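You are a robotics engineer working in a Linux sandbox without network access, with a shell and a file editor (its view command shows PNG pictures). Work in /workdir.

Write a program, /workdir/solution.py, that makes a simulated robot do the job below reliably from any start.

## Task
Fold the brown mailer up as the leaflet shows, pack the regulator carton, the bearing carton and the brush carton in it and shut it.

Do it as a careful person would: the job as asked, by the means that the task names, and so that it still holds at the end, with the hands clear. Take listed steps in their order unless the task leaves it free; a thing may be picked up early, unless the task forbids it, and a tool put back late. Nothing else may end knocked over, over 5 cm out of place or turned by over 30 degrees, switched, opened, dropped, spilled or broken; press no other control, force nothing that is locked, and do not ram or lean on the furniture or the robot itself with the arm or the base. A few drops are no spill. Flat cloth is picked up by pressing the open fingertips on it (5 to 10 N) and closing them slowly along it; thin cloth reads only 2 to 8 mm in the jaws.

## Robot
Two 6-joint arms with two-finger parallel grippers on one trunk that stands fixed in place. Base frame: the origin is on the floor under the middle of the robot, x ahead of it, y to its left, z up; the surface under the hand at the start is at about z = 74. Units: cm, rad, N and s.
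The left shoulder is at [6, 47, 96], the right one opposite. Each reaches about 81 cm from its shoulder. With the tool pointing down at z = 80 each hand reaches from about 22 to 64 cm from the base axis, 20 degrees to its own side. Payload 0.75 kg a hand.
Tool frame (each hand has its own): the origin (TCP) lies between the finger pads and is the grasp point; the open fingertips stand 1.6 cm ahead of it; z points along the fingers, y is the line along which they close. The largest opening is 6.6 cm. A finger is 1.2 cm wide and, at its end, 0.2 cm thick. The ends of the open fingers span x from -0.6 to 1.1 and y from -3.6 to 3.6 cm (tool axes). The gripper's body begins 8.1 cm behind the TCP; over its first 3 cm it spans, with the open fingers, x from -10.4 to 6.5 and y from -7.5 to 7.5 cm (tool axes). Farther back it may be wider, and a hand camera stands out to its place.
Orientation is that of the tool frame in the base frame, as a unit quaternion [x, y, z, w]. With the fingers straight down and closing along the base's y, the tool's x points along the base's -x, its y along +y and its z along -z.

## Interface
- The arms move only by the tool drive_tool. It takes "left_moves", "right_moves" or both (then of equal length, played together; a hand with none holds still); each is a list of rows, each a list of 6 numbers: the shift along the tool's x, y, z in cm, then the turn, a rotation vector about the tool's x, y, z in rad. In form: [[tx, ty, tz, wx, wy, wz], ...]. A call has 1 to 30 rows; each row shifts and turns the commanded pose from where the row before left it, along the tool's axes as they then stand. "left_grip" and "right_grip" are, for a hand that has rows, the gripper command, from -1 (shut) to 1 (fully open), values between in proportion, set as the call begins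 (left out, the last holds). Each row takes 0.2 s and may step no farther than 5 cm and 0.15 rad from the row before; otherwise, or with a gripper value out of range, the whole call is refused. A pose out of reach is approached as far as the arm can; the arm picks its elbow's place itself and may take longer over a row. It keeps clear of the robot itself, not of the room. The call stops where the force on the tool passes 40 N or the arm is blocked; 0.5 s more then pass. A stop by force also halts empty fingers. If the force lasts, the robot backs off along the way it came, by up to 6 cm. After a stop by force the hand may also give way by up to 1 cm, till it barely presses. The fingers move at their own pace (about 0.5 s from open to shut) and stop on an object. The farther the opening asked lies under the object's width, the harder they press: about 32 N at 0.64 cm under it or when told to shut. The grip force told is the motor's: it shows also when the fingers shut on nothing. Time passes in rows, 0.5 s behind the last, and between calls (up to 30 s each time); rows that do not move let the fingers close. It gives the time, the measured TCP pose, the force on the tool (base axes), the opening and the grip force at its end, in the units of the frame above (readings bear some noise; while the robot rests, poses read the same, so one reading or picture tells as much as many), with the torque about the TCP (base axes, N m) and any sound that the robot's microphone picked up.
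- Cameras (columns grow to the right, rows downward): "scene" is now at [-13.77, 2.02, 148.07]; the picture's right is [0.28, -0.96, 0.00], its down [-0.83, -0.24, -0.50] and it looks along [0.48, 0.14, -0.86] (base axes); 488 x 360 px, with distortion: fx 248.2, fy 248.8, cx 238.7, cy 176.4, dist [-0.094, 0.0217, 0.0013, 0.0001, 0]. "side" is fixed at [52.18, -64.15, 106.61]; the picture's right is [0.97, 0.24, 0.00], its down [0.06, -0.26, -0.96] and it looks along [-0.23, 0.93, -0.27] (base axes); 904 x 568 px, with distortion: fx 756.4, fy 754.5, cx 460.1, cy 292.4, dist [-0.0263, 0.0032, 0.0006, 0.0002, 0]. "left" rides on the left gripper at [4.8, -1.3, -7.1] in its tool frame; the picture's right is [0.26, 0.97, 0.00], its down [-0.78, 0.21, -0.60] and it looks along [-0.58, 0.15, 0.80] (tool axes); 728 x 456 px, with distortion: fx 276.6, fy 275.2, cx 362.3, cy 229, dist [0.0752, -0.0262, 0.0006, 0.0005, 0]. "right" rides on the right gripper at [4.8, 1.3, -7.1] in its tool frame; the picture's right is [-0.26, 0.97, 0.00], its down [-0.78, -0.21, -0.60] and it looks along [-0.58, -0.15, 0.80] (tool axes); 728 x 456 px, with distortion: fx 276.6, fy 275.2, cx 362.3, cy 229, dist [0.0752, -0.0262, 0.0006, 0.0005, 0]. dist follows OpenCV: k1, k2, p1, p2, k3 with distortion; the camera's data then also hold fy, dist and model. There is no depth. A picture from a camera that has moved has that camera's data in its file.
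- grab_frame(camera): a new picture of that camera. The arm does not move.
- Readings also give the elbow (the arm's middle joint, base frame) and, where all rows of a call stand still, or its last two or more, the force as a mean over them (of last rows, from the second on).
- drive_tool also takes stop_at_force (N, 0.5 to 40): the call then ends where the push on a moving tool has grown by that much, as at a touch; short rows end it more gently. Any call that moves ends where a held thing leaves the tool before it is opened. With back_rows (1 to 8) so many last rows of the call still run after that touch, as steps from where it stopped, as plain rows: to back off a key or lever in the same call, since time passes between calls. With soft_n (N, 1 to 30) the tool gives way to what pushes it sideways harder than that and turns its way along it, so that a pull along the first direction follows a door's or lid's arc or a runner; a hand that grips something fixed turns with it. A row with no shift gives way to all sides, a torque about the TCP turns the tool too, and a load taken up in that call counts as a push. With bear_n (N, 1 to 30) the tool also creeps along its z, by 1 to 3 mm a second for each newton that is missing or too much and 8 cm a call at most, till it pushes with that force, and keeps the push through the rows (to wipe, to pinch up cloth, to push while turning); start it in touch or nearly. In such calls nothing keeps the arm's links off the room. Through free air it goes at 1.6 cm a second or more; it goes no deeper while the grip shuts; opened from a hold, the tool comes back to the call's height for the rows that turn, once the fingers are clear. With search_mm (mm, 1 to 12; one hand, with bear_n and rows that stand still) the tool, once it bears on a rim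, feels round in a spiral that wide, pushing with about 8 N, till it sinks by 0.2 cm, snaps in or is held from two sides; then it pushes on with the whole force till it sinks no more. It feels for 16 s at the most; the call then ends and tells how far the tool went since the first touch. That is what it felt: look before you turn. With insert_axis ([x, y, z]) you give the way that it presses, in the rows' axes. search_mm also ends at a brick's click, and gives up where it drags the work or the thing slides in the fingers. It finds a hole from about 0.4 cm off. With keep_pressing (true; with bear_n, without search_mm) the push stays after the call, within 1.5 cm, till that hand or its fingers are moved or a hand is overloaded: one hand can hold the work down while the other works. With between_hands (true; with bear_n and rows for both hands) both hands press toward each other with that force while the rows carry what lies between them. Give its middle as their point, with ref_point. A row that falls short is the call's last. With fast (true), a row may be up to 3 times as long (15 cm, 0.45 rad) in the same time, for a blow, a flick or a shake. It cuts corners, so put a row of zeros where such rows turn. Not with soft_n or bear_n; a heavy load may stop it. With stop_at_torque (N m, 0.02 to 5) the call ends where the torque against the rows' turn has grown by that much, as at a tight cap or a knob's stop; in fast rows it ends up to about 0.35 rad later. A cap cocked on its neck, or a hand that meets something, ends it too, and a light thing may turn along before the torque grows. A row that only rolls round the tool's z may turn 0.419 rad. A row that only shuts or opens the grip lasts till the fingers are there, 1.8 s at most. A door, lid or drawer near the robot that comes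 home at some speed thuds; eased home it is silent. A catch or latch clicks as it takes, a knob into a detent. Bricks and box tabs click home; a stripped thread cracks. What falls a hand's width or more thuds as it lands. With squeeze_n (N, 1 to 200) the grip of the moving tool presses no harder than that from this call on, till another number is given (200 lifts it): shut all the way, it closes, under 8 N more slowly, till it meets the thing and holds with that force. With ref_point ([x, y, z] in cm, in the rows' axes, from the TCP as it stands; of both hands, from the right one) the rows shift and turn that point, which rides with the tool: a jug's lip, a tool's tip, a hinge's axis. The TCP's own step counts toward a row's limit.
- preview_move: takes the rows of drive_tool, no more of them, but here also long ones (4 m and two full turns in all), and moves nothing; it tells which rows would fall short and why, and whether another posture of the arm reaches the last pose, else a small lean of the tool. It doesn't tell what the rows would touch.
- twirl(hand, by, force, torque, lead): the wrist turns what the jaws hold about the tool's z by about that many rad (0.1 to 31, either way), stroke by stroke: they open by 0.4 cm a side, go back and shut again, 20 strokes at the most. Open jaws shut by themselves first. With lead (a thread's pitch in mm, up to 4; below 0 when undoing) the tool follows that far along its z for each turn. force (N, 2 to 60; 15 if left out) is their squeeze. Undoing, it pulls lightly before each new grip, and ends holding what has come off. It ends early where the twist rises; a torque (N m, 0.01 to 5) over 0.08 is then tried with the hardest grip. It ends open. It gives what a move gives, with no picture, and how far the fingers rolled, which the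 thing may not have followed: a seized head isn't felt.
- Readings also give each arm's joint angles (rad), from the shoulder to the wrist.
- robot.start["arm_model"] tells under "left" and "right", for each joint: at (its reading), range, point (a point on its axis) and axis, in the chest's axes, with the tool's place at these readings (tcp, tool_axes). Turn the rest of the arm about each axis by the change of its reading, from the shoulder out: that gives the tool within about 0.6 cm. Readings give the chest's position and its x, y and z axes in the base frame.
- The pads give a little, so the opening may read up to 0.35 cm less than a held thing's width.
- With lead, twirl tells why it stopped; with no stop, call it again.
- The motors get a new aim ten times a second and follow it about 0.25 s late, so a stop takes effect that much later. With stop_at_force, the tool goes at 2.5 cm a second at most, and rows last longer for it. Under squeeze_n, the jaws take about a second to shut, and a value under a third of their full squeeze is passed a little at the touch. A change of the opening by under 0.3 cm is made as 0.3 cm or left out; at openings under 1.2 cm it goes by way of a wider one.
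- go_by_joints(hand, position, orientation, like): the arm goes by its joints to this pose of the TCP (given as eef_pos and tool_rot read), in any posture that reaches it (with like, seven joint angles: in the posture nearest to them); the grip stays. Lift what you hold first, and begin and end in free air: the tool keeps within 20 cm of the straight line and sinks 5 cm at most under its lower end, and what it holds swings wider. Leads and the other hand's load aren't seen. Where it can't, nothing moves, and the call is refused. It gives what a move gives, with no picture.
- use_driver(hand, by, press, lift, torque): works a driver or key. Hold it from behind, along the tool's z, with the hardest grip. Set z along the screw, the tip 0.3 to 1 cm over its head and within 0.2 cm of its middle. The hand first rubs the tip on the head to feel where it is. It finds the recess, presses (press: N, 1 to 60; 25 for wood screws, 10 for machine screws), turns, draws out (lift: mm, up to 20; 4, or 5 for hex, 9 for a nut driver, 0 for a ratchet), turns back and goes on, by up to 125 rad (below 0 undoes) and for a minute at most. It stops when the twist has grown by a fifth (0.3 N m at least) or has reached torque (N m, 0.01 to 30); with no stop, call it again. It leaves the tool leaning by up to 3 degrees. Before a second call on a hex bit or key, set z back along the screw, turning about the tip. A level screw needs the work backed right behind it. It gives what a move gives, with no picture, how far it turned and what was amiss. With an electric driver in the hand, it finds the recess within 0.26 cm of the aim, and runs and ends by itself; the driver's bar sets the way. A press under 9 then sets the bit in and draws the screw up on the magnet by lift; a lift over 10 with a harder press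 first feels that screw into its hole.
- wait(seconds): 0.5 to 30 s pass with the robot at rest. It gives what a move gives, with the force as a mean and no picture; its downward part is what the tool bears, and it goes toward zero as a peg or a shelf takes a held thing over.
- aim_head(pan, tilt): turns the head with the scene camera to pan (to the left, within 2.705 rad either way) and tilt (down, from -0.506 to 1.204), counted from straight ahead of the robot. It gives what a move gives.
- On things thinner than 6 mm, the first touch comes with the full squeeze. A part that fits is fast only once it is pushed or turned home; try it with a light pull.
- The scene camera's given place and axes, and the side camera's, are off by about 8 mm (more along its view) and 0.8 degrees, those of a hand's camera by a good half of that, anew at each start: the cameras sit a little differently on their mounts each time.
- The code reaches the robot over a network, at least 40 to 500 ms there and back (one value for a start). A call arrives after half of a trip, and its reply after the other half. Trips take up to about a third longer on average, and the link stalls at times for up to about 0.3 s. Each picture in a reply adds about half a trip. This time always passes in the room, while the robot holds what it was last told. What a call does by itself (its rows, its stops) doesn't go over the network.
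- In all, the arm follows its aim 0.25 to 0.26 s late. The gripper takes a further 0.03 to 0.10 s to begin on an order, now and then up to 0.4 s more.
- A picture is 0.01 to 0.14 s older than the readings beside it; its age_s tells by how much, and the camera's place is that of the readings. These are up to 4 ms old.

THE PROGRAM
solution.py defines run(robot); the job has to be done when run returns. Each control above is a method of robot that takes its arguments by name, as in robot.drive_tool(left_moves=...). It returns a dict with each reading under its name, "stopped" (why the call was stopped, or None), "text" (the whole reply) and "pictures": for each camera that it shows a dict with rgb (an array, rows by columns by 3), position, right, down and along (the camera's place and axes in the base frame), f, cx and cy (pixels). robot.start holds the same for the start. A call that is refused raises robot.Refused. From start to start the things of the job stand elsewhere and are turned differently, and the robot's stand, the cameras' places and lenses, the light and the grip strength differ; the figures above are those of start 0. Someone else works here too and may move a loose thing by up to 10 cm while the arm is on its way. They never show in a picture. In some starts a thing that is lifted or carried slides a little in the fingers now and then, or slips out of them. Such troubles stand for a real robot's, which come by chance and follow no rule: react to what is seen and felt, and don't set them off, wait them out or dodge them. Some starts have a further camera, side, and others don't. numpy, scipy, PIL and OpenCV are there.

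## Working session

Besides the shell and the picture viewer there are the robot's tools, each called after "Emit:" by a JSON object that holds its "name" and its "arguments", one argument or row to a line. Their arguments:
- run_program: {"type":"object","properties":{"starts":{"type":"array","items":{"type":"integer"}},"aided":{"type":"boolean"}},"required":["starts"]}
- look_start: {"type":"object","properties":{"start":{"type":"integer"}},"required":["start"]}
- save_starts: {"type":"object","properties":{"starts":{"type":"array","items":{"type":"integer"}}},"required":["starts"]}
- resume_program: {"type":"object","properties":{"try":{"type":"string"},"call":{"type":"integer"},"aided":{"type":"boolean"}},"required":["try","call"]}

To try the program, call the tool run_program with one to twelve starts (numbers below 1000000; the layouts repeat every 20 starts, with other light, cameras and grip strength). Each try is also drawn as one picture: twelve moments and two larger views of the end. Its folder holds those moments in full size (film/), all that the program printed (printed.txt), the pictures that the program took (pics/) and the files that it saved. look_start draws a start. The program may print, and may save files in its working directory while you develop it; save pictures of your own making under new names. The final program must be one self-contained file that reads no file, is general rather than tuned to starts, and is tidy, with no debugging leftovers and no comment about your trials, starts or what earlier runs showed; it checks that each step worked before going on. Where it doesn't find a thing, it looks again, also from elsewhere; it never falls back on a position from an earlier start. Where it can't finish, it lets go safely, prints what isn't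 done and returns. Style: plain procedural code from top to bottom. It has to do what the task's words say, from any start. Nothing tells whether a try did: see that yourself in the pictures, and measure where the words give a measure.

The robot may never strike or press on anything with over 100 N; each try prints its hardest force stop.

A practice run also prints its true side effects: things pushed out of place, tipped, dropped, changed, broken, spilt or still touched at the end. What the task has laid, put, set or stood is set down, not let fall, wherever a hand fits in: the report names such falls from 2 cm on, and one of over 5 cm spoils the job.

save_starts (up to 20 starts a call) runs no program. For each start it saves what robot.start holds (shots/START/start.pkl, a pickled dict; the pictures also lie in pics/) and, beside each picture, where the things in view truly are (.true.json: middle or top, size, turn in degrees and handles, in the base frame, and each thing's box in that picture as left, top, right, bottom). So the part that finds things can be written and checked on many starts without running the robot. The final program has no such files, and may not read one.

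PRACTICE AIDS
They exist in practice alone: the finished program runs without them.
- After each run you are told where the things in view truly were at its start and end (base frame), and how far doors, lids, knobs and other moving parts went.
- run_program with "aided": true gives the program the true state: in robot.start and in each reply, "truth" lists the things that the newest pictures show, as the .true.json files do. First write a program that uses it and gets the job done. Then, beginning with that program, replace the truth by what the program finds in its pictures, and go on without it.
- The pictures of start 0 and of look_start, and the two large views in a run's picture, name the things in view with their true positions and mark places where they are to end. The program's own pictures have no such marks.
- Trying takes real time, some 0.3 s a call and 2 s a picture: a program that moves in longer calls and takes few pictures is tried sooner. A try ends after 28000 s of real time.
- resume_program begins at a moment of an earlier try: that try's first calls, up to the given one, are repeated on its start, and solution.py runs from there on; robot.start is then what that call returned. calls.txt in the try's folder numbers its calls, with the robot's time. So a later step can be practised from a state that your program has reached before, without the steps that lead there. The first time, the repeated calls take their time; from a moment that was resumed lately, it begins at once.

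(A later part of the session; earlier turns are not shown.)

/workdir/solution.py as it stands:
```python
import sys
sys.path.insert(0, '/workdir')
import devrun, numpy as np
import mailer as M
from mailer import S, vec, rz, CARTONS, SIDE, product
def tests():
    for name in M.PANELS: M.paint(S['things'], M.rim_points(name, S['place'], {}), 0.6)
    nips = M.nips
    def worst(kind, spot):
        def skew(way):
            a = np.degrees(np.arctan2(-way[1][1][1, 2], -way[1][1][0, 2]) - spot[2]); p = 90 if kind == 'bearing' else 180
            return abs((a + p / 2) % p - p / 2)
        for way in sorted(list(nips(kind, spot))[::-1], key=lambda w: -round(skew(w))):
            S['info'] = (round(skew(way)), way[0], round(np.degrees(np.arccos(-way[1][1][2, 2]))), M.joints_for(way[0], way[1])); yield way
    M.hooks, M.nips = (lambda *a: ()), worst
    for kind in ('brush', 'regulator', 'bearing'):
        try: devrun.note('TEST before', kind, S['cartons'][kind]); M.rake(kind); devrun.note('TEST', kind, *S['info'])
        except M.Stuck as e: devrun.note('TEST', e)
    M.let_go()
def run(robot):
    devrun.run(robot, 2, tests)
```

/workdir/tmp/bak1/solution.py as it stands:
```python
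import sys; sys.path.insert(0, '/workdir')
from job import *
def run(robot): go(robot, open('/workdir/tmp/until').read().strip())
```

Emit:
{"name": "run_program", "arguments": {
  "starts": [159,156,143,151],
  "aided": true
}}

```text
start 159: the program ran to its end; ended at 92 s after 46 calls; force stops 0; side effects: none; picture: runs/087_start159/film.png
truly, at the start (base frame, cm): brown mailer middle [33.3, 5.9, 74.1], turned -35.0 degrees; regulator carton middle [65.9, -15.4, 75.0], turned -49.0 degrees; brown mailer inside top [33.5, 6.2, 74.3], turned -35.0 degrees; bearing carton middle [50.4, -21.6, 74.8], turned 83.0 degrees; brush carton middle [57.6, -10.2, 74.8], turned -60.0 degrees; brown mailer right front ear middle [37.1, -7.8, 74.1], turned to -0.0 degrees (shut 90.0, open 0.0); brown mailer left outer wall middle [23.2, 13.0, 74.1], turned to -0.0 degrees (shut 90.0, open 0.0); brown mailer front wall middle [28.0, -1.5, 74.1], turned to 0.0 degrees (shut 90.0, open 0.0); brown mailer left front ear middle [19.1, 4.9, 74.1], turned to -0.0 degrees (shut 90.0, open 0.0); brown mailer left wall top middle [20.1, 15.2, 74.1], turned to 0.0 degrees (shut 90.0, open 0.0); brown mailer back wall middle [38.5, 13.4, 74.1], turned to -0.0 degrees (shut 90.0, open 0.0); brown mailer right inner wall middle [49.4, -5.5, 74.1], turned to 0.0 degrees (shut 90.0, open 0.0); brown mailer right wall top middle [46.4, -3.4, 74.1], turned to 0.0 degrees (shut 90.0, open 0.0); brown mailer left back ear middle [29.4, 19.6, 74.1], turned to 0.0 degrees (shut 90.0, open 0.0); brown mailer right outer wall middle [43.3, -1.2, 74.1], turned to -0.0 degrees (shut 90.0, open 0.0); brown mailer left inner wall middle [17.1, 17.3, 74.1], turned to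 0.0 degrees (shut 90.0, open 0.0)
truly, at the end (base frame, cm): brown mailer middle [33.3, 5.9, 74.1], turned -35.0 degrees; regulator carton middle [65.9, -15.4, 75.0], turned -49.0 degrees; brown mailer inside top [33.5, 6.2, 74.3], turned -35.0 degrees; bearing carton middle [44.7, -25.0, 74.8], turned 77.0 degrees; brush carton middle [57.6, -10.2, 74.8], turned -60.0 degrees; brown mailer right front ear middle [37.1, -7.8, 74.1], turned to -0.0 degrees (shut 90.0, open 0.0); large heat sink middle [65.4, -31.2, 75.4], turned -39.0 degrees; brown mailer left lid wing middle [35.3, 26.6, 74.1], turned to 0.0 degrees (shut 90.0, open 0.0); brown mailer right inner wall middle [49.4, -5.5, 74.1], turned to 0.0 degrees (shut 90.0, open 0.0); brown mailer left back ear middle [29.4, 19.6, 74.1], turned to 0.0 degrees (shut 90.0, open 0.0); brown mailer right wall top middle [46.4, -3.4, 74.1], turned to 0.0 degrees (shut 90.0, open 0.0); brown mailer right outer wall middle [43.3, -1.2, 74.1], turned to -0.0 degrees (shut 90.0, open 0.0); brown mailer lid middle [43.7, 20.7, 74.1], turned to -0.0 degrees (shut 90.0, open 0.0); brown mailer tuck flap middle [48.6, 27.7, 74.1], turned to -0.0 degrees (shut 90.0, open 0.0); brown mailer left inner wall middle [17.1, 17.3, 74.1], turned to 0.0 degrees (shut 90.0, open 0.0); brown mailer left wall top middle [20.1, 15.2, 74.1], turned to 0.0 degrees (shut 90.0, open 0.0)
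truly, parts that move: brown mailer right front ear turns from 90 (shut) to 0 (open) degrees: -0 at the start, -0 to -0 on the way, -0 at the end; brown mailer left outer wall turns from 90 (shut) to 0 (open) degrees: -0 at the start, -0 to -0 on the way, -0 at the end; brown mailer front wall turns from 90 (shut) to 0 (open) degrees: 0 at the start, 0 to 0 on the way, 0 at the end; brown mailer left front ear turns from 90 (shut) to 0 (open) degrees: -0 at the start, -0 to -0 on the way, -0 at the end; brown mailer left wall top turns from 90 (shut) to 0 (open) degrees: 0 at the start, 0 to 0 on the way, 0 at the end; brown mailer back wall turns from 90 (shut) to 0 (open) degrees: -0 at the start, -0 to -0 on the way, -0 at the end; brown mailer right inner wall turns from 90 (shut) to 0 (open) degrees: 0 at the start, 0 to 0 on the way, 0 at the end; brown mailer right wall top turns from 90 (shut) to 0 (open) degrees: 0 at the start, 0 to 0 on the way, 0 at the end

start 156: the program ran to its end; ended at 242 s after 117 calls; force stops 0; side effects: none; picture: runs/087_start156/film.png
truly, at the start (base frame, cm): brown mailer middle [28.6, 14.0, 74.1], turned -39.0 degrees; regulator carton middle [41.3, -14.3, 75.0], turned 127.0 degrees; brown mailer inside top [28.8, 14.3, 74.3], turned -39.0 degrees; bearing carton middle [55.4, 17.5, 74.8], turned 67.0 degrees; brush carton middle [59.9, -2.5, 74.8], turned 12.0 degrees; brown mailer right front ear middle [31.5, 0.1, 74.1], turned to -0.0 degrees (shut 90.0, open 0.0); brown mailer right wall top middle [41.1, 3.9, 74.1], turned to 0.0 degrees (shut 90.0, open 0.0); brown mailer right inner wall middle [44.0, 1.6, 74.1], turned to 0.0 degrees (shut 90.0, open 0.0); brown mailer right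 outer wall middle [38.2, 6.3, 74.1], turned to -0.0 degrees (shut 90.0, open 0.0); brown mailer front wall middle [22.9, 6.9, 74.1], turned to 0.0 degrees (shut 90.0, open 0.0); brown mailer right back ear middle [42.8, 14.1, 74.1], turned to 0.0 degrees (shut 90.0, open 0.0); brown mailer back wall middle [34.3, 21.1, 74.1], turned to -0.0 degrees (shut 90.0, open 0.0); brown mailer lid middle [39.9, 28.1, 74.1], turned to -0.0 degrees (shut 90.0, open 0.0); brown mailer left back ear middle [25.6, 27.9, 74.1], turned to 0.0 degrees (shut 90.0, open 0.0); brown mailer left lid wing middle [31.8, 34.5, 74.1], turned to 0.0 degrees (shut 90.0, open 0.0); brown mailer right lid wing middle [47.9, 21.6, 74.1], turned to 0.0 degrees (shut 90.0, open 0.0)
truly, at the end (base frame, cm): brown mailer middle [28.6, 14.0, 74.1], turned -39.0 degrees; regulator carton middle [44.9, -23.3, 75.0], turned -180.0 degrees; brown mailer inside top [28.8, 14.3, 74.3], turned -39.0 degrees; bearing carton middle [54.4, 18.7, 74.8], turned 144.0 degrees; brush carton middle [54.6, -6.5, 74.8], turned 19.0 degrees; brown mailer right lid wing middle [47.9, 21.6, 74.1], turned to 0.0 degrees (shut 90.0, open 0.0); brown mailer lid middle [39.9, 28.1, 74.1], turned to -0.0 degrees (shut 90.0, open 0.0); brown mailer right back ear middle [42.8, 14.1, 74.1], turned to 0.0 degrees (shut 90.0, open 0.0); brown mailer tuck flap middle [45.2, 34.7, 74.1], turned to -0.0 degrees (shut 90.0, open 0.0); mailer leaflet middle [66.1, 32.8, 87.3], turned -46.0 degrees; brown mailer back wall middle [34.3, 21.1, 74.1], turned to -0.0 degrees (shut 90.0, open 0.0); brown mailer right outer wall middle [38.2, 6.3, 74.1], turned to -0.0 degrees (shut 90.0, open 0.0); brown mailer left lid wing middle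 [31.8, 34.5, 74.1], turned to 0.0 degrees (shut 90.0, open 0.0); brown mailer right wall top middle [41.1, 3.9, 74.1], turned to 0.0 degrees (shut 90.0, open 0.0); brown mailer right inner wall middle [44.0, 1.6, 74.1], turned to 0.0 degrees (shut 90.0, open 0.0); brown mailer left back ear middle [25.6, 27.9, 74.1], turned to 0.0 degrees (shut 90.0, open 0.0)
truly, parts that move: brown mailer right front ear turns from 90 (shut) to 0 (open) degrees: -0 at the start, -0 to -0 on the way, -0 at the end; brown mailer right wall top turns from 90 (shut) to 0 (open) degrees: 0 at the start, 0 to 0 on the way, 0 at the end; brown mailer right inner wall turns from 90 (shut) to 0 (open) degrees: 0 at the start, 0 to 0 on the way, 0 at the end; brown mailer right outer wall turns from 90 (shut) to 0 (open) degrees: -0 at the start, -0 to -0 on the way, -0 at the end; brown mailer front wall turns from 90 (shut) to 0 (open) degrees: 0 at the start, 0 to 0 on the way, 0 at the end; brown mailer right back ear turns from 90 (shut) to 0 (open) degrees: 0 at the start, 0 to 0 on the way, 0 at the end; brown mailer back wall turns from 90 (shut) to 0 (open) degrees: -0 at the start, -0 to -0 on the way, -0 at the end; brown mailer lid turns from 90 (shut) to 0 (open) degrees: -0 at the start, -0 to -0 on the way, -0 at the end

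start 143: the program ran to its end; ended at 124 s after 65 calls; force stops 0; side effects: none; picture: runs/087_start143/film.png
truly, at the start (base frame, cm): brown mailer middle [32.4, 7.3, 74.1], turned -48.0 degrees; regulator carton middle [37.9, -12.2, 75.0], turned 140.0 degrees; brown mailer inside top [32.7, 7.6, 74.3], turned -48.0 degrees; bearing carton middle [55.8, -2.7, 74.8], turned -137.0 degrees; brush carton middle [64.7, 9.8, 74.8], turned -62.0 degrees; brown mailer left lid wing middle [39.0, 27.0, 74.1], turned to 0.0 degrees (shut 90.0, open 0.0); brown mailer lid middle [45.8, 19.4, 74.1], turned to -0.0 degrees (shut 90.0, open 0.0); brown mailer tuck flap middle [52.2, 25.1, 74.1], turned to -0.0 degrees (shut 90.0, open 0.0); brown mailer left back ear middle [31.7, 21.5, 74.1], turned to 0.0 degrees (shut 90.0, open 0.0); brown mailer back wall middle [39.2, 13.4, 74.1], turned to -0.0 degrees (shut 90.0, open 0.0); brown mailer right front ear middle [33.0, -6.8, 74.1], turned to -0.0 degrees (shut 90.0, open 0.0); brown mailer right inner wall middle [45.6, -7.4, 74.1], turned to 0.0 degrees (shut 90.0, open 0.0); brown mailer right wall top middle [43.1, -4.7, 74.1], turned to 0.0 degrees (shut 90.0, open 0.0); brown mailer right outer wall middle [40.6, -1.8, 74.1], turned to -0.0 degrees (shut 90.0, open 0.0); brown mailer right lid wing middle [52.6, 11.7, 74.1], turned to 0.0 degrees (shut 90.0, open 0.0); mailer leaflet middle [59.2, 44.2, 87.3], turned -46.0 degrees
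truly, at the end (base frame, cm): brown mailer middle [32.4, 7.3, 74.1], turned -48.0 degrees; regulator carton middle [44.0, -21.2, 75.0], turned -114.0 degrees; brown mailer inside top [32.7, 7.6, 74.3], turned -48.0 degrees; bearing carton middle [55.8, -2.7, 74.8], turned -137.0 degrees; brush carton middle [64.7, 9.8, 74.8], turned -62.0 degrees; large heat sink middle [58.3, -24.1, 75.4], turned -39.0 degrees; brown mailer right inner wall middle [45.6, -7.4, 74.1], turned to 0.0 degrees (shut 90.0, open 0.0); brown mailer right front ear middle [33.0, -6.8, 74.1], turned to -0.0 degrees (shut 90.0, open 0.0); brown mailer right wall top middle [43.1, -4.7, 74.1], turned to 0.0 degrees (shut 90.0, open 0.0); brown mailer left lid wing middle [39.0, 27.0, 74.1], turned to 0.0 degrees (shut 90.0, open 0.0); brown mailer left back ear middle [31.7, 21.5, 74.1], turned to 0.0 degrees (shut 90.0, open 0.0); brown mailer right outer wall middle [40.6, -1.8, 74.1], turned to -0.0 degrees (shut 90.0, open 0.0); brown mailer left inner wall middle [19.2, 22.1, 74.1], turned to 0.0 degrees (shut 90.0, open 0.0); brown mailer left wall top middle [21.6, 19.3, 74.1], turned to 0.0 degrees (shut 90.0, open 0.0); brown mailer left outer wall middle [24.2, 16.5, 74.1], turned to -0.0 degrees (shut 90.0, open 0.0); lead frame middle [66.8, -17.5, 74.4], turned -53.0 degrees
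truly, parts that move: brown mailer left lid wing turns from 90 (shut) to 0 (open) degrees: 0 at the start, 0 to 0 on the way, 0 at the end; brown mailer lid turns from 90 (shut) to 0 (open) degrees: -0 at the start, -0 to -0 on the way, -0 at the end; brown mailer tuck flap turns from 90 (shut) to 0 (open) degrees: -0 at the start, -0 to -0 on the way, -0 at the end; brown mailer left back ear turns from 90 (shut) to 0 (open) degrees: 0 at the start, 0 to 0 on the way, 0 at the end; brown mailer back wall turns from 90 (shut) to 0 (open) degrees: -0 at the start, -0 to -0 on the way, -0 at the end; brown mailer right front ear turns from 90 (shut) to 0 (open) degrees: -0 at the start, -0 to -0 on the way, -0 at the end; brown mailer right inner wall turns from 90 (shut) to 0 (open) degrees: 0 at the start, 0 to 0 on the way, 0 at the end; brown mailer right wall top turns from 90 (shut) to 0 (open) degrees: 0 at the start, 0 to 0 on the way, 0 at the end

start 151: the program ran to its end; ended at 176 s after 86 calls; force stops 0; side effects: none; picture: runs/087_start151/film.png
truly, at the start (base frame, cm): brown mailer middle [30.3, 10.2, 74.1], turned -29.0 degrees; regulator carton middle [43.8, -11.4, 75.0], turned 117.0 degrees; brown mailer inside top [30.5, 10.6, 74.3], turned -29.0 degrees; bearing carton middle [57.2, -2.3, 74.8], turned 34.0 degrees; brush carton middle [55.5, 11.1, 74.8], turned -56.0 degrees; brown mailer lid middle [39.0, 26.0, 74.1], turned to -0.0 degrees (shut 90.0, open 0.0); brown mailer back wall middle [34.7, 18.2, 74.1], turned to -0.0 degrees (shut 90.0, open 0.0); brown mailer right lid wing middle [48.0, 21.0, 74.1], turned to 0.0 degrees (shut 90.0, open 0.0); brown mailer right back ear middle [44.3, 12.8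, 74.1], turned to 0.0 degrees (shut 90.0, open 0.0); brown mailer left lid wing middle [30.1, 31.0, 74.1], turned to 0.0 degrees (shut 90.0, open 0.0); brown mailer tuck flap middle [43.2, 33.5, 74.1], turned to -0.0 degrees (shut 90.0, open 0.0); brown mailer left back ear middle [25.0, 23.4, 74.1], turned to 0.0 degrees (shut 90.0, open 0.0); brown mailer right outer wall middle [41.1, 4.3, 74.1], turned to -0.0 degrees (shut 90.0, open 0.0); brown mailer left outer wall middle [19.5, 16.2, 74.1], turned to -0.0 degrees (shut 90.0, open 0.0); brown mailer right wall top middle [44.4, 2.5, 74.1], turned to 0.0 degrees (shut 90.0, open 0.0); mailer leaflet middle [62.3, 38.5, 87.3], turned -45.0 degrees
truly, at the end (base frame, cm): brown mailer middle [30.3, 10.2, 74.1], turned -29.0 degrees; regulator carton middle [45.6, -24.3, 75.0], turned 158.0 degrees; brown mailer inside top [30.5, 10.6, 74.3], turned -29.0 degrees; bearing carton middle [52.4, -6.9, 74.8], turned 25.0 degrees; brush carton middle [60.4, 17.2, 74.8], turned 0.0 degrees; brown mailer right inner wall middle [47.6, 0.7, 74.1], turned to 0.0 degrees (shut 90.0, open 0.0); brown mailer right wall top middle [44.4, 2.5, 74.1], turned to 0.0 degrees (shut 90.0, open 0.0); brown mailer right front ear middle [35.6, -2.9, 74.1], turned to -0.0 degrees (shut 90.0, open 0.0); brown mailer right outer wall middle [41.1, 4.3, 74.1], turned to -0.0 degrees (shut 90.0, open 0.0); large heat sink middle [54.8, -20.6, 75.4], turned -39.0 degrees; lead frame middle [63.2, -13.9, 74.4], turned -53.0 degrees; brown mailer right back ear middle [44.3, 12.8, 74.1], turned to 0.0 degrees (shut 90.0, open 0.0); brown mailer front wall middle [25.9, 2.3, 74.1], turned to 0.0 degrees (shut 90.0, open 0.0); brown mailer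 left lid wing middle [30.1, 31.0, 74.1], turned to 0.0 degrees (shut 90.0, open 0.0); small heat sink middle [69.5, -7.9, 74.7], turned -35.0 degrees; brown mailer left back ear middle [25.0, 23.4, 74.1], turned to 0.0 degrees (shut 90.0, open 0.0)
truly, parts that move: brown mailer lid turns from 90 (shut) to 0 (open) degrees: -0 at the start, -0 to -0 on the way, -0 at the end; brown mailer back wall turns from 90 (shut) to 0 (open) degrees: -0 at the start, -0 to -0 on the way, -0 at the end; brown mailer right lid wing turns from 90 (shut) to 0 (open) degrees: 0 at the start, 0 to 0 on the way, 0 at the end; brown mailer right back ear turns from 90 (shut) to 0 (open) degrees: 0 at the start, 0 to 0 on the way, 0 at the end; brown mailer left lid wing turns from 90 (shut) to 0 (open) degrees: 0 at the start, 0 to 0 on the way, 0 at the end; brown mailer tuck flap turns from 90 (shut) to 0 (open) degrees: -0 at the start, -0 to -0 on the way, -0 at the end; brown mailer left back ear turns from 90 (shut) to 0 (open) degrees: 0 at the start, 0 to 0 on the way, 0 at the end; brown mailer right outer wall turns from 90 (shut) to 0 (open) degrees: -0 at the start, -0 to -0 on the way, -0 at the end
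```

```bash
cd /workdir; for s in 159 156 143 151; do echo == $s; sed -n '/MARK 2/,$p' runs/087_start$s/log.txt | grep -E "TEST| rake:|FAILED|STOP|(bru|reg|bea)\[" | grep -v "view" | cut -c1-150; done
```

```text
== 159
TEST before brush [57.19 -10.02 5.26]
TEST the brush carton is out of reach
TEST before regulator [65.8 -15.35 5.46]
TEST the regulator carton is out of reach
TEST before bearing [49.88 -21.27 1.47]
37 rake:1179 r [30.5 -12.9 1.] e [-0. 0.1 0.] F [-2 -2 3] w 4.92 
38 rake:1180 r [27.7 -19.2 1.] e [0.1 0.1 -0.] F [2 4 -3] w 4.88 bea[44.8, -25.0, 74.9]77/0 
39 rake:1181 r [27.7 -19.4 1.] e [-0. -0. -0.] F [2 1 -4] w 6.6 
40 rake:1187 r [27.7 -19.5 3.7] e [-0. -0.1 -0.3] F [2 1 -4] w 6.6 
41 rake:1188 r [28.2 -23.3 8.1] e [-0. -0. 0.1] F [1 2 -3] w 6.6 
TEST bearing 20 right 52 [0.25 0.71 1.95 1.86 0.66 -2.54]
== 156
TEST before brush [59.37 -2.22 0.16]
93 rake:1179 r [33.5 5.5 0.9] e [-0. 0.1 -0.1] F [0 -3 3] w 3.55 
94 rake:1180 r [32.1 -1.4 0.9] e [-0. -0. 0.] F [2 6 0] w 3.55 bru[54.6, -6.6, 74.8]19/0 
95 rake:1181 r [32. -1.4 0.9] e [-0.1 0. 0.] F [-1 1 1] w 6.54 
96 rake:1187 r [31.8 -1.6 3.3] e [-0.2 -0.2 -0.6] F [1 4 -4] w 6.54 
97 rake:1188 r [30.2 -4.9 7.8] e [0. -0. -0.1] F [0 4 -4] w 6.54 
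TEST brush 12 right 52 [0.8 1.01 1.22 -1.44 0.3 1.68]
TEST before regulator [45. -23. -3.14]
TEST the regulator carton is out of reach
TEST before bearing [60. 16. 2.75]
108 rake:1179 l [23.1 20.8 1.2] e [0.1 0.1 0.] F [-4 0 3] w 4.59 bea[60.5, 15.0, 74.8]144/0 
109 rake:1180 l [16. 19.8 1.2] e [0. 0. -0.] F [4 1 -1] w 4.59 bea[54.4, 18.7, 74.9]144/1 
110 rake:1181 l [16. 19.7 1.1] e [-0. -0. -0.1] F [-2 -1 0] w 6.6 
111 rake:1187 l [15.7 19.8 3.8] e [-0.3 0.1 -0.3] F [3 0 -3] w 6.6 
112 rake:1188 l [11.9 20.1 8.1] e [-0.1 0.1 -0.] F [3 1 -3] w 6.6 
TEST bearing 20 left 52 [0.45 0.83 1.64 2.31 0.31 -2.51]
== 143
TEST before brush [64.98 10. 5.22]
TEST the brush carton is out of reach
TEST before regulator [50. -17. -1.96]
56 rake:1179 r [30.9 -5.9 1.] e [0.1 0.1 -0.] F [-2 -5 3] w 5.51 
57 rake:1180 r [30.3 -12.9 1.] e [0.2 0.2 0.] F [1 3 -3] w 5.47 reg[44.1, -21.2, 75.0]-114/0 
58 rake:1181 r [30.3 -13.1 1.] e [0.2 -0. -0.1] F [1 3 -2] w 6.57 
59 rake:1187 r [30.4 -13.3 3.5] e [0.1 -0.2 -0.4] F [1 2 -2] w 6.57 
60 rake:1188 r [31. -16.8 8.3] e [-0. -0.1 0.1] F [1 2 -3] w 6.57 
TEST regulator 14 right 49 [0.41 0.65 2.03 2.26 0.5 -2.68]
TEST before bearing [56.33 -2.52 3.88]
TEST the bearing carton is out of reach
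== 151
TEST before brush [60. 16. -3.14]
TEST the brush carton is out of reach
TEST before regulator [45. -25. 2.75]
TEST the regulator carton is out of reach
TEST before bearing [57.06 -3.21 0.48]
77 rake:1179 r [29.2 1.2 1.] e [-0. 0.1 0.] F [0 -1 2] w 4.74 
78 rake:1180 r [26.8 -5.4 1.] e [0. 0. 0.] F [2 5 0] w 4.67 bea[52.4, -6.9, 74.9]25/1 
79 rake:1181 r [26.7 -5.6 0.8] e [-0.1 -0.2 -0.2] F [0 3 -2] w 6.58 
80 rake:1187 r [26.5 -6. 3.] e [-0.2 -0.4 -0.7] F [1 4 -3] w 6.58 
81 rake:1188 r [23.7 -8.2 7.7] e [-0.1 0.1 -0.1] F [1 3 -4] w 6.58 
TEST bearing 20 right 52 [0.86 1. 1.25 -1.4 0.5 1.8]
```

```bash
cd /workdir; grep -cE "CARTON LOST|PICK FAILED|held thing|thud" runs/0[678]*/log.txt | grep -v ":0"; grep -hE "held thing|thud" runs/0[78]*/log.txt | cut -c1-220 | head -20; cp tmp/mc.txt tmp/mc_old.txt; time OMP_NUM_THREADS=1 python tmp/mc.py 1 2 3 4 5 6 7 8 9 10 > tmp/mc.txt; grep -c moved tmp/mc.txt; grep FAILED tmp/mc.txt | cut -c1-200
```

```text
runs/061_start2/log.txt:1
runs/065_start2/log.txt:2
runs/070_start5/log.txt:1
runs/073_start20/log.txt:1
runs/076_start101/log.txt:1
runs/084_start127/log.txt:1
runs/084_start128/log.txt:1
runs/084_start135/log.txt:1
runs/087_start156/log.txt:1
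124
070_start6 1 gap 3.2 head 6.0 3s reg:r0 bru:l22 bea:r22 | reg:r0 bea:r22 moved bearing to [60.6 -0.9 -1.6] rake bearing FAILED bearing [('pack', 1274), ('rake', 1176)] Stuck('the bearing carton is out
087_start156 1 gap 1.5 head 5.1 3s reg:r0 bea:l12 | reg:r0 bea:l12 bru:r45 moved brush to [69.1 -0.7  0.2] rake brush FAILED brush [('pack', 1274), ('rake', 1176)] Stuck('the brush carton is out of re
084_start125 3 gap 1.8 head 5.6 3s reg:r0 bea:l0 | reg:r0 bea:l0 bru:l38 moved brush to [68.   6.1  0. ] rake brush FAILED brush [('pack', 1274), ('rake', 1176)] Stuck('the brush carton is out of reac
084_start127 5 gap 1.8 head 5.8 3s reg:r0 bea:l30 | reg:r0 bea:l30 moved bearing to [48.1 -1.8  2. ] rake bearing FAILED bearing [('pack', 1274), ('rake', 1176)] Stuck('the bearing carton is out of re
087_start151 5 gap 3.3 head 5.1 2s reg:r0 bru:l12 | reg:r0 bea:r30 moved bearing to [64.8  0.6  0.6] rake bearing FAILED bearing [('pack', 1274), ('rake', 1176)] Stuck('the bearing carton is out of re
087_start159 5 gap 2.7 head 6.8 1s | rake regulator moved regulator to [70.6 -8.7 -0.9] rake regulator FAILED regulator [('pack', 1274), ('rake', 1176)] Stuck('the regulator carton is out of reach') {
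071_start18 7 gap 0.9 head 6.3 3s reg:r0 bea:l22 bru:l12 | reg:r0 bea:l30 moved bearing to [49.2 -4.2  2.3] rake bearing FAILED bearing [('pack', 1274), ('rake', 1176)] Stuck('the bearing carton is ou
086_start148 10 gap 0.4 head 5.1 3s reg:r0 bea:l12 | reg:r0 bea:l12 rake brush moved brush to [63.9 -0.4 -2.1] rake brush FAILED brush [('pack', 1274), ('rake', 1176)] Stuck('the brush carton is out o
real	3m29.993s
user	6m36.262s
sys	0m12.448s
```

```bash
cd /workdir; sed -n '/^def place_tray/,$p' mailer.py
```

```text
def place_tray():
    """Draw the tray closer by its front wall, which the right hand still holds."""
    h = 'right'
    glance('left')
    goto('left', parked('left'))
    for _ in range(3):
        grip = local_pose(h)
        move(h, [tip(h)])
        haul(h, grip, [S['packing']], 0.25)
        leave_front(h)
        glance(h, {'lid': 5})
        if is_at(S['packing']):
            break
        hold_front(h)
    else:
        raise Stuck('the tray does not come to where it can be packed')
    glance('left', {'lid': 5}, [{'tuck': 55}])
    if S['angles']['tuck'] > 35:
        straighten_tuck()


# ---------------------------------------------------------------- the lid

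def on_lid(panel, p, R, force=(0, 0, 0), **angles):
    """A pose that is given on the flat blank and rides on a panel, the back wall being upright."""
    M, t = folded(panel, {'back': 90, **angles})
    return at(M @ p + t, M @ R, force)


def on_tuck(h, tuck, lid=0, u=4.5, force=(0, 0, 0)):
    return on_lid('tuck', vec(SIDE[h] * u, 26.7, MID_CARD), leaning(SIDE[h] * U, 90, -V), force, tuck=tuck, lid=lid)


def beside_lid(h):
    goto(h, at(vec(SIDE[h] * 24, 2, 21), tool(h, 0, 40)), OPEN)


def take_tuck(h):
    """Pinch the tuck flap from the side."""
    tuck, lid = S['angles']['tuck'], S['angles']['lid']
    beside_lid(h)
    goto(h, on_tuck(h, tuck, lid, 16))
    for u in (4.5, 3.7, 3):
        move(h, [on_tuck(h, tuck, lid, u)], OPEN, free=True)
        if pinch(h, aim(h)):
            return
    raise Stuck('the tuck flap cannot be taken from the side')


def leave_tuck(h):
    tuck, lid = S['angles']['tuck'], S['angles']['lid']
    move(h, [on_tuck(h, tuck, lid, u) for u in (4.5, 4.5, 4.5, 17)], 4, free=True)


def straighten_tuck():
    """Bend back a tuck flap that hangs over the tray."""
    take_tuck('left')
    move('left', [on_tuck('left', a, force=-6 * UP) for a in (30, 15, 0, -12, -24, -10, 10)], step=1)
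    S['angles'].update(lid=0, tuck=10)
    leave_tuck('left')
    beside_lid('left')
    check_tray('left')


def crease_tuck():
    """Fold the tuck flap with the left hand, which then keeps the lid steady by it."""
    chart_cartons()
    for h in ('right', 'left'):
        travel(h, watch_pose(h), OPEN)
        glance(h, {'lid': 5, 'tuck': 10})
    take_tuck('left')
    for angles in ((45, 60, 75, 90, 100, 112, 120), (90, 70, 45)):
        move('left', [on_tuck('left', a, force=-6 * UP) for a in angles], step=1)
    S['angles'].update(lid=0, tuck=45)


def fold_wing(h):
    """Swing a wing in with one finger, then squeeze it onto the lid against the other."""
    s, wing = SIDE[h], h + '_wing'
    R = leaning(s * U, 90, V)

    def way(a, jaws=OPEN, r=4.7):
        return on_lid('lid', vec(s * (7.7 + r * cos(a) + 0.3 * sin(a)), 19,
                                 MID_CARD + r * sin(a) - 0.3 * cos(a) - jaws / 2), R)

    for _ in range(3):
        goto(h, way(-10, r=12), OPEN)
        move(h, [way(-22)], free=True)
        move(h, [way(a) for a in (-10, *range(0, 106, 15), 118)], step=0.8)
        for a, jaws in ((122, 4.9), (135, 3.9), (147, 3.0)):
            move(h, [way(a, jaws)] * 2, jaws, step=0.7)
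        move(h, [on_lid('lid', vec(s * 3.2, 19, 0.5), R)] * 3, 1.0)
        move(h, [way(a) for a in (135, 110, 90, 75)], OPEN, step=1)
        move(h, [way(20, r=12)], free=True)
        S['angles'][wing] = 90
        reconsider(shoot('scene'), [{wing: 30}, {wing: 0}])
        if S['angles'][wing] > 60:
            return
    raise Stuck(f'the {h} wing does not stay folded')


def fold_wings():
    goto('right', at(vec(22, 2, 19), tool('right', 0, 50, 90)))
    fold_wing('right')
    take_tuck('right')
    leave_tuck('left')
    press('right', -6 * UP)
    fold_wing('left')


def dip_lid(dips):
    """Swing the lid to these angles by the tuck flap, which leads its wings into the tray, and let go."""
    for angles in dips:
        move('right', [on_tuck('right', 48, a, force=-3 * UP) for a in angles], step=1)
    S['angles'].update(lid=dips[-1][-1], tuck=48)
    leave_tuck('right')
    S['angles'].update(lid=33, tuck=50)
    beside_lid('right')


def hold_rim():
    """Hold the tray down by the top of its left wall. The fingertips stop short of where the wing passes."""
    h, R = 'left', tool('left', -5, 58, 90)
    glance(h, {'lid': 6, 'tuck': 12})
    goto(h, at(vec(-18, -1, 13), R), SHUT)
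    track(h, [at(vec(u, -1, z), R) for u, z in ((-10.5, 9), (-8.4, 8.3), (-8.3, 8.0))], step=1.5)
    move(h, [(*lifted(aim(h), -0.6), -5 * UP)], step=0.3)
    press(h, rz(S['place'][2]) @ vec(3, 0, -16))


def fork(lean):
    return turn(U, lean) @ tool('right', 0, 20, 90)


def outside(panel, v, lid, tuck=0, off=MID_CARD):
    """A point on the outer face of the lid or the tuck flap."""
    M, t = folded(panel, {'back': 90, 'lid': lid, 'tuck': tuck})
    return M @ vec(0, v, -off) + t


def tuck_in():
    """With one finger on the lid and one on the tuck flap, curl the flap and lead it behind the front wall."""
    h, jaws, low = 'right', 4.0, 3.4

    def way(lid, tuck, off=MID_CARD):
        front = outside('tuck', TUCK_V + low, lid, tuck, off)
        span = outside('lid', TUCK_V - np.sqrt(jaws ** 2 - (low * sin(tuck)) ** 2) + low * cos(tuck), lid) - front
        lean = max(0, np.degrees(np.arctan2(span[2], span[1])))
        return at(front + vec(0, cos(lean), sin(lean)) * jaws / 2, fork(lean))

    glance(h, {'lid': 6, 'tuck': 12})
    beside_lid(h)
    hold_rim()
    S['place'] = S['place_for'][h]
    goto(h, at(vec(14, -3, 22), fork(0)), jaws)
    goto(h, way(33, 43, 3))
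    track(h, [way(*point) for point in ((33, 43, 1), (33, 48), (33, 66), (35, 84), (38, 100), (42, 112), (47, 119),
                                        (54, 120), (62, 118), (70, 113))])
    move(h, [on_top(70, 12, jaws)], step=0.7)
    move('left', [tip('left'), lifted(tip('left'), 1.5, 2), lifted(tip('left'), 2, 8)], free=True)


def on_top(lid, lean=0, jaws=OPEN, force=0):
    """The rear finger on the lid near its front edge."""
    return at(outside('lid', 20, lid) - vec(0, cos(lean), sin(lean)) * jaws / 2, fork(lean), -force * UP)


def press_lid():
    h = 'right'
    move(h, [on_top(72)], OPEN, step=0.7)
    move(h, [on_top(a, force=3) for a in (80, 87, 92)], step=0.5)
    if tip(h)[0][2] < on_top(92)[0][2] + 1.2:
        move(h, [on_top(94, force=12)], step=0.3)
    lift_off(h, 5)


def tucked():
    """Whether the tuck flap is behind the front wall; left to itself, it would spring farther open."""
    return S['angles']['lid'] > 56 and S['angles']['tuck'] > 85


def shut_lid():
    """Tuck the lid in and press it home; then see, with the hands clear, that it stays down."""
    dip_lid([(8, 16, 24, 32, 40, 50, 58, 66), (50, 40, 30)])
    for _ in range(4):
        if tucked():
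            goto('right', lifted(on_top(66), 4), OPEN)
        else:
            tuck_in()
        press_lid()
        S['angles'].update(lid=90, tuck=90)
        goto('left', watch_pose('left'), OPEN)
        glance('right', {'lid': 12, 'tuck': 20},
               [{'lid': lid, 'tuck': tuck} for lid, tuck in ((78, 100), (66, 103), (60, 65), (50, 60), (35, 55))])
        if S['angles']['lid'] > 84:
            return
        if not tucked():
            take_tuck('right')
            dip_lid([(40, 30, 22)])
    raise Stuck('the lid does not stay shut')


# ---------------------------------------------------------------- the job

def begin(robot):
    S.clear()
    S.update(
        robot=robot, reading=robot.start,
        clicks=0,  # the clicks heard
        carrier=None,  # the hand that carries a carton
        offset={h: np.zeros(6) for h in SIDE},  # true joint angles less those read
        aim={}, lead={}, command={}, push={},  # for each hand, the last row of plan_rows()
        estimate=np.zeros(33), covariance=np.diag(FIRST_SPREAD ** 2),  # see ERRORS_OF
        place=vec(0, 0, -np.pi / 2), angles=dict.fromkeys(PANELS, 0),  # the mailer and its folds
        place_for={},  # the mailer's place as each hand last saw it
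        cartons={},  # the places of the cartons that are not packed yet
        inland=None, things=None, heights=np.zeros(GRID.shape[:2]),  # charts; heights has the cartons too
        folding=FOLDING, packing=PACKING)
    for h in SIDE:
        take_stock(h)


def let_go():
    """Set down a carton that is still in a hand, open both hands and lift them clear."""
    for h in SIDE:
        try:
            if S['carrier'] == h:
                move(h, [lifted(tip(h), TABLE + 0.6 - tip(h)[0][2])], step=0.5, stop_at_force=8)
            move(h, [tip(h)] * 3, min(OPEN, width(h) + 2), squeeze_n=200)
            lift_off(h, np.clip(TABLE + 12 - tip(h)[0][2], 3, 12))
        except Stuck as trouble:
            print(f'The {h} hand is not clear: {trouble}.')


STEPS = (
    ('find the mailer', survey),
    ('move the cartons out of its way', clear_bench),
    ('take the blank by its tuck flap', fetch_blank),
    ('bring it to the folding place', place_blank),
    ('pry up its side and front panels', pry_panels),
    ('fold the back wall up', fold_back),
    ('fold the front wall up', fold_front),
    ('fold the left ears in', fold_left_ears),
    ('fold the right ears in', fold_right_ears),
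    ('roll and lock the right wall', fold_right_side),
    ('roll and lock the left wall', fold_left_side),
    ('bring the tray to the packing place', place_tray),
    ('pack the regulator carton', lambda: pack('regulator')),
    ('pack the bearing carton', lambda: pack('bearing')),
    ('pack the brush carton', lambda: pack('brush')),
    ('fold the tuck flap', crease_tuck),
    ('fold the wings', fold_wings),
    ('shut the lid', shut_lid))


def run(robot):
    begin(robot)
    for number, (_, step) in enumerate(STEPS):
        try:
            step()
        except Exception as trouble:
            let_go()
            print(f'Stopped, because {trouble}. Not done:', '; '.join(what for what, _ in STEPS[number:]) + '.')
            return
    print('The mailer is folded, packed and shut.')
```

```bash
cd /workdir; for r in 070_start5 073_start20 076_start101 087_start156; do echo == $r; grep -E -B6 -A2 "CARTON LOST|PICK FAILED" runs/$r/log.txt | cut -c1-170; done
```

```text
== 070_start5
38 lower_onto:1071 r [31.1 -11.9 2.7] e [-0. -0. 0.1] F [0 0 0] w 6.6 reg[50.5, -1.9, 75.0]66/0 
 view 18 lower_onto:1072 right regulator -1.0 False true ([50.5, -1.9, 75.0], 66.0)
40 lower_onto:1076 r [31.1 -12.1 1.2] e [-0. -0.3 -0.4] F [0 -6 2] w 6.6 
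41 lower_onto:1076 r [31.1 -11.8 0.7] e [-0. 0. 0.1] F [0 -3 2] w 6.6 
42 pick:1084 r [31. -11.5 1.] e [-0.1 0.4 0.3] F [-1 -2 1] w 0.98 
43 pick:1089 r [31. -11.8 8.3] e [-0.1 0. -0.4] F [0 0 -3] w 6.6 
PICK FAILED
44 travel:804 r [31.1 -11.9 8.6] e [-0. -0. -0.1] F [0 1 -3] w 6.6 
 view 19 approach:1048 right regulator 0.05 [51.34 -4.1 155.99] true ([50.5, -1.9, 75.0], 66.0)
== 073_start20
476 pick:1096 l [-8. 19.2 1.1] e [0.2 0.2 0.4] F [-4 -4 1] w 3.5 bru[51.9, 9.2, 74.8]-145/0 
477 pick:1098 l [-8.1 18.7 4.9] e [0.2 -0.1 -0.4] F [0 0 -4] w 3.5 bru[51.4, 9.4, 78.6]-145/1 
480 travel:816 l [-19.1 -3. 5.7] e [-0.1 0. 0.] F [1 0 3] w 0.0 bru[51.0, 9.9, 74.8]-150/0 
480 travel:816 l [-19.1 -3. 5.7] e [-0.1 0. 0.] F [1 0 3] w 0.0 
481 put:1110 l [3.7 -1.4 9.2] e [-0.1 0.1 -0.1] F [-4 -4 1] w 0.0 
482 put:1125 l [3.9 -1.3 9.2] e [0.1 0.2 -0.1] F [-1 0 0] w 4.16 
CARTON LOST
 view 61 in tray brush 0.0 
484 pack:1239 l [-18.8 -3.2 5.7] e [0.2 -0.2 0.] F [1 1 0] w 4.16 
== 076_start101
448 pick:1103 l [-18.1 25. 0.6] e [-0. -0. -0.] F [-3 -8 0] w 3.5 
449 pick:1105 l [-18.1 25.3 4.9] e [-0.2 -0. -0.5] F [0 1 -4] w 3.5 bru[59.4, 19.1, 79.0]-89/1 
451 travel:818 l [-19.1 -3.2 5.] e [-0.1 -0.2 -0.2] F [0 1 2] w 0.0 bru[35.7, 21.0, 74.8]-163/0 
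451 travel:818 l [-19.1 -3.2 5.] e [-0.1 -0.2 -0.2] F [0 1 2] w 0.0 
452 put:1117 l [3.4 -1.5 8.5] e [-0.4 -0. -0.3] F [-5 -3 -1] w 0.0 
453 put:1132 l [3.7 -1.3 8.8] e [-0.1 0.2 -0.] F [-5 -4 1] w 4.24 
CARTON LOST
 view 61 in tray brush 0.0 
455 pack:1246 l [-18.5 -3.4 5.1] e [0.5 -0.4 -0.1] F [1 1 1] w 4.24 
== 087_start156
34 lower_onto:1127 r [29.6 -14.6 2.5] e [0. -0.1 -0.1] F [0 1 1] w 6.6 reg[34.2, -10.5, 75.0]128/0 
 view 17 lower_onto:1128 right regulator 0.39 [32.79 -16.78 257.42] true ([34.2, -10.5, 75.0], 128.0)
36 lower_onto:1132 r [29.6 -14.5 1.6] e [0. 0. 0.1] F [0 1 2] w 6.6 
37 lower_onto:1132 r [29.6 -14.5 0.6] e [0. 0. -0.] F [0 0 2] w 6.6 
38 pick:1140 r [29.5 -14.5 0.5] e [-0.1 0. -0.1] F [0 0 2] w 0.0 
39 pick:1145 r [29.5 -14.7 8.2] e [-0.1 -0.2 -0.4] F [0 0 -2] w 6.6 
PICK FAILED
40 travel:822 r [29.5 -14.6 8.5] e [-0.1 -0. -0.1] F [0 0 -2] w 6.6 
 view 18 approach:1101 right regulator 0.1 [34.05 -10.36 127.64] true ([34.2, -10.5, 75.0], 128.0)
```

```bash
cd /workdir && ls && awk 'length>120' mailer.py | wc -l && python -c "import ast;ast.parse(open('mailer.py').read())" && diff old/mailer_085.py mailer.py | head -300
```

```text
__pycache__
dev.py
devrun.py
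dry.py
dry2.py
first.py
geo.py
job.py
kin.py
lg.py
mailer.py
matplotlib_free.py
mot.py
mot0.py
old
pack.py
pics
plan.py
pm.py
redry.py
runs
shots
show.py
sm.sh
solution.py
start0
steps.py
tmp
tools_mont.py
trial.py
views.py
vis.py
vis0.py
0
141c141
<     """Whether a pose lies well within the arm's reach, with the wrist bent."""
---
>     """Whether a pose lies within the arm's reach with so much to spare, and with the wrist bent."""
143c143,144
<     return (q is not None and (q > Q_LOW + 0.1).all() and (q < Q_HIGH - 0.08).all() and q[4] > 0.28
---
>     margin, bend = (0.08, 0.28) if spare > 0 else (0.05, 0.2)
>     return (q is not None and (q > Q_LOW + 0.1).all() and (q < Q_HIGH - margin).all() and q[4] > bend
1044,1048c1045,1073
< def hook(kind, spot, yaw, lean, depth):
<     """The shut fingers' sloping side, just over the edge of a carton that is to be drawn away from it along yaw."""
<     R, size = astride(yaw, lean, -1), vec(*CARTONS[kind])
<     edge = vec(*spot[:2], TABLE + size[2] + 0.3) - rz(yaw)[:, 0] / abs(2 * rz(yaw - spot[2])[:, 0] / size).max()
<     return edge - R @ vec(0.6 + depth * sin(24), 0, -depth * cos(24)), R
---
> def homeward(h, spot):
>     """The yaw from a place to an arm's shoulder."""
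>     return np.arctan2(*(shoulder(h) - spot)[1::-1])
> 
> 
> def hooks(kind, spot):
>     """Ways to draw a carton back by its far edge, with the shut fingers' sloping side.
> 
>     Each is the hand, its first and its last pose, and the carton's shift.
>     """
>     top = vec(*spot[:2], TABLE + CARTONS[kind][2] + 0.3)
>     for depth, lean, aside, h in product((1.3, 0.5, -0.5), (20, 28, 35, 42, 48, 54), (0, 15, -15, 30, -30, 45, -45),
>                                          SIDE):
>         yaw = homeward(h, spot) + np.radians(aside)
>         way, side = rz(yaw)[:, 0], vec(0.6 + depth * sin(24), 0, -depth * cos(24))
>         edge = top - way / abs(2 * way @ rz(spot[2]) / CARTONS[kind]).max()
>         first, last = astride(yaw, lean, -1), astride(yaw, lean - 8, -1)
>         yield h, (edge - first @ side, first), (edge + 8 * way - last @ side, last), 8 * way
> 
> 
> def nips(kind, spot):
>     """Ways to draw a carton back by its near end. The jaws turn it square as they shut."""
>     length, breadth, _ = CARTONS[kind]
>     for depth, skew, lean, end, h in product((2.2, 1.4), (0, 4, -4, 7, -7, 10, -10), (38, 45, 49, 52),
>                                              range(0, 360, 90 if length == breadth else 180), SIDE):
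>         yaw = spot[2] + np.radians(end + skew * (OPEN - breadth))
>         middle = vec(*spot[:2], TABLE + 1.05) + (length / 2 - depth + 0.6) * rz(spot[2] + np.radians(end))[:, 0]
>         p, R, stroke = middle - 0.6 * rz(yaw)[:, 0], astride(yaw, lean, -1), 7 * rz(homeward(h, spot))[:, 0]
>         yield h, (p, R), (p + stroke, R), stroke
1052c1077
<     """A way to draw a carton 8 cm closer by its far edge. The job's pose is the one to look from."""
---
>     """A way to draw a carton closer, the surest first. The job's pose is the one to look from."""
1055,1063c1080,1086
<     for heights, depth, lean, aside, h in product((S['heights'], S['things']), (1.3, 0.5, -0.5),
<                                                   (20, 28, 35, 42, 48, 54), (0, 15, -15, 30, -30, 45, -45), SIDE):
<         yaw = np.arctan2(*(shoulder(h)[:2] - spot[:2])[::-1]) + np.radians(aside)
<         lane = spot + np.outer((3, 5.5, 8), rz(yaw)[:, 0])
<         poses = [(vec(*spot[:2], TABLE + 1.5), astride(yaw, lean, -1)),
<                  hook(kind, spot, yaw, lean, depth), hook(kind, lane[-1], yaw, lean - 8, depth)]
<         if (all(workable(h, pose, panels, 1.0) for pose in poses) and on_bench(kind, lane).all()
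<                 and value_at(footprints(kind, lane, 0.5, 0.5), heights).max() < 0.5):
<             return dict(hand=h, pose=poses[0], way=(yaw, lean, depth), end=poses[2], goal=lane[-1])
---
>     for spare, holds_of, heights in product((1, 0), (hooks, nips), (S['heights'], S['things'])):
>         for h, first, last, stroke in holds_of(kind, spot):
>             lane = spot + np.outer((0.4, 0.7, 1), stroke)
>             view = (vec(*spot[:2], TABLE + 1.5), first[1]) if holds_of is hooks else first
>             if (all(workable(h, pose, panels, spare) for pose in (first, view, last)) and on_bench(kind, lane).all()
>                     and value_at(footprints(kind, lane, 0.5, 0.5), heights).max() < 0.5):
>                 return dict(hand=h, pose=view, reach=first[0] - view[0], last=last, goal=lane[-1], nip=holds_of is nips)
1154,1155c1177,1183
<     h, job['pose'] = job['hand'], hook(kind, S['cartons'][kind], *job['way'])
<     if lower_onto(kind, job, SHUT, 1.5):
---
>     h, job['pose'] = job['hand'], (job['pose'][0] + job['reach'], job['pose'][1])
>     if job['nip'] and lower_onto(kind, job, OPEN):
>         move(h, [tip(h)] * 6, SHUT, squeeze_n=25)
>         move(h, [lifted(job['last'], tip(h)[0][2] - job['pose'][0][2])], step=0.8)
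>         move(h, [aim(h)] * 3, OPEN, squeeze_n=200)
>         S['cartons'][kind] = job['goal']
>     elif not job['nip'] and lower_onto(kind, job, SHUT, 1.5):
1157c1185
<         move(h, [(*lifted(job['end'], tip(h)[0][2] - job['pose'][0][2]), -5 * UP)], step=0.8)
---
>         move(h, [(*lifted(job['last'], tip(h)[0][2] - job['pose'][0][2]), -5 * UP)], step=0.8)
1306c1334
<         return spare - 0.8
---
>         return SPARE
1314c1342
<     return spare + (span - OPEN + 0.4 if span > 4.5 else 0.3)
---
>     return spare + (max(span - OPEN + 0.4, -0.6) if span > 4.5 else 0.3)
```

```bash
cd /workdir && cp mailer.py solution.py && cp mailer.py old/mailer_088.py && cmp mailer.py solution.py && echo ok && grep -n "open(\|import \|pickle\|truth" solution.py
```

```text
ok
8:import re
9:from itertools import product
11:import cv2
12:import numpy as np
13:from scipy.ndimage import map_coordinates
14:from scipy.optimize import least_squares, minimize
15:from scipy.spatial import cKDTree
16:from scipy.spatial.transform import Rotation
```

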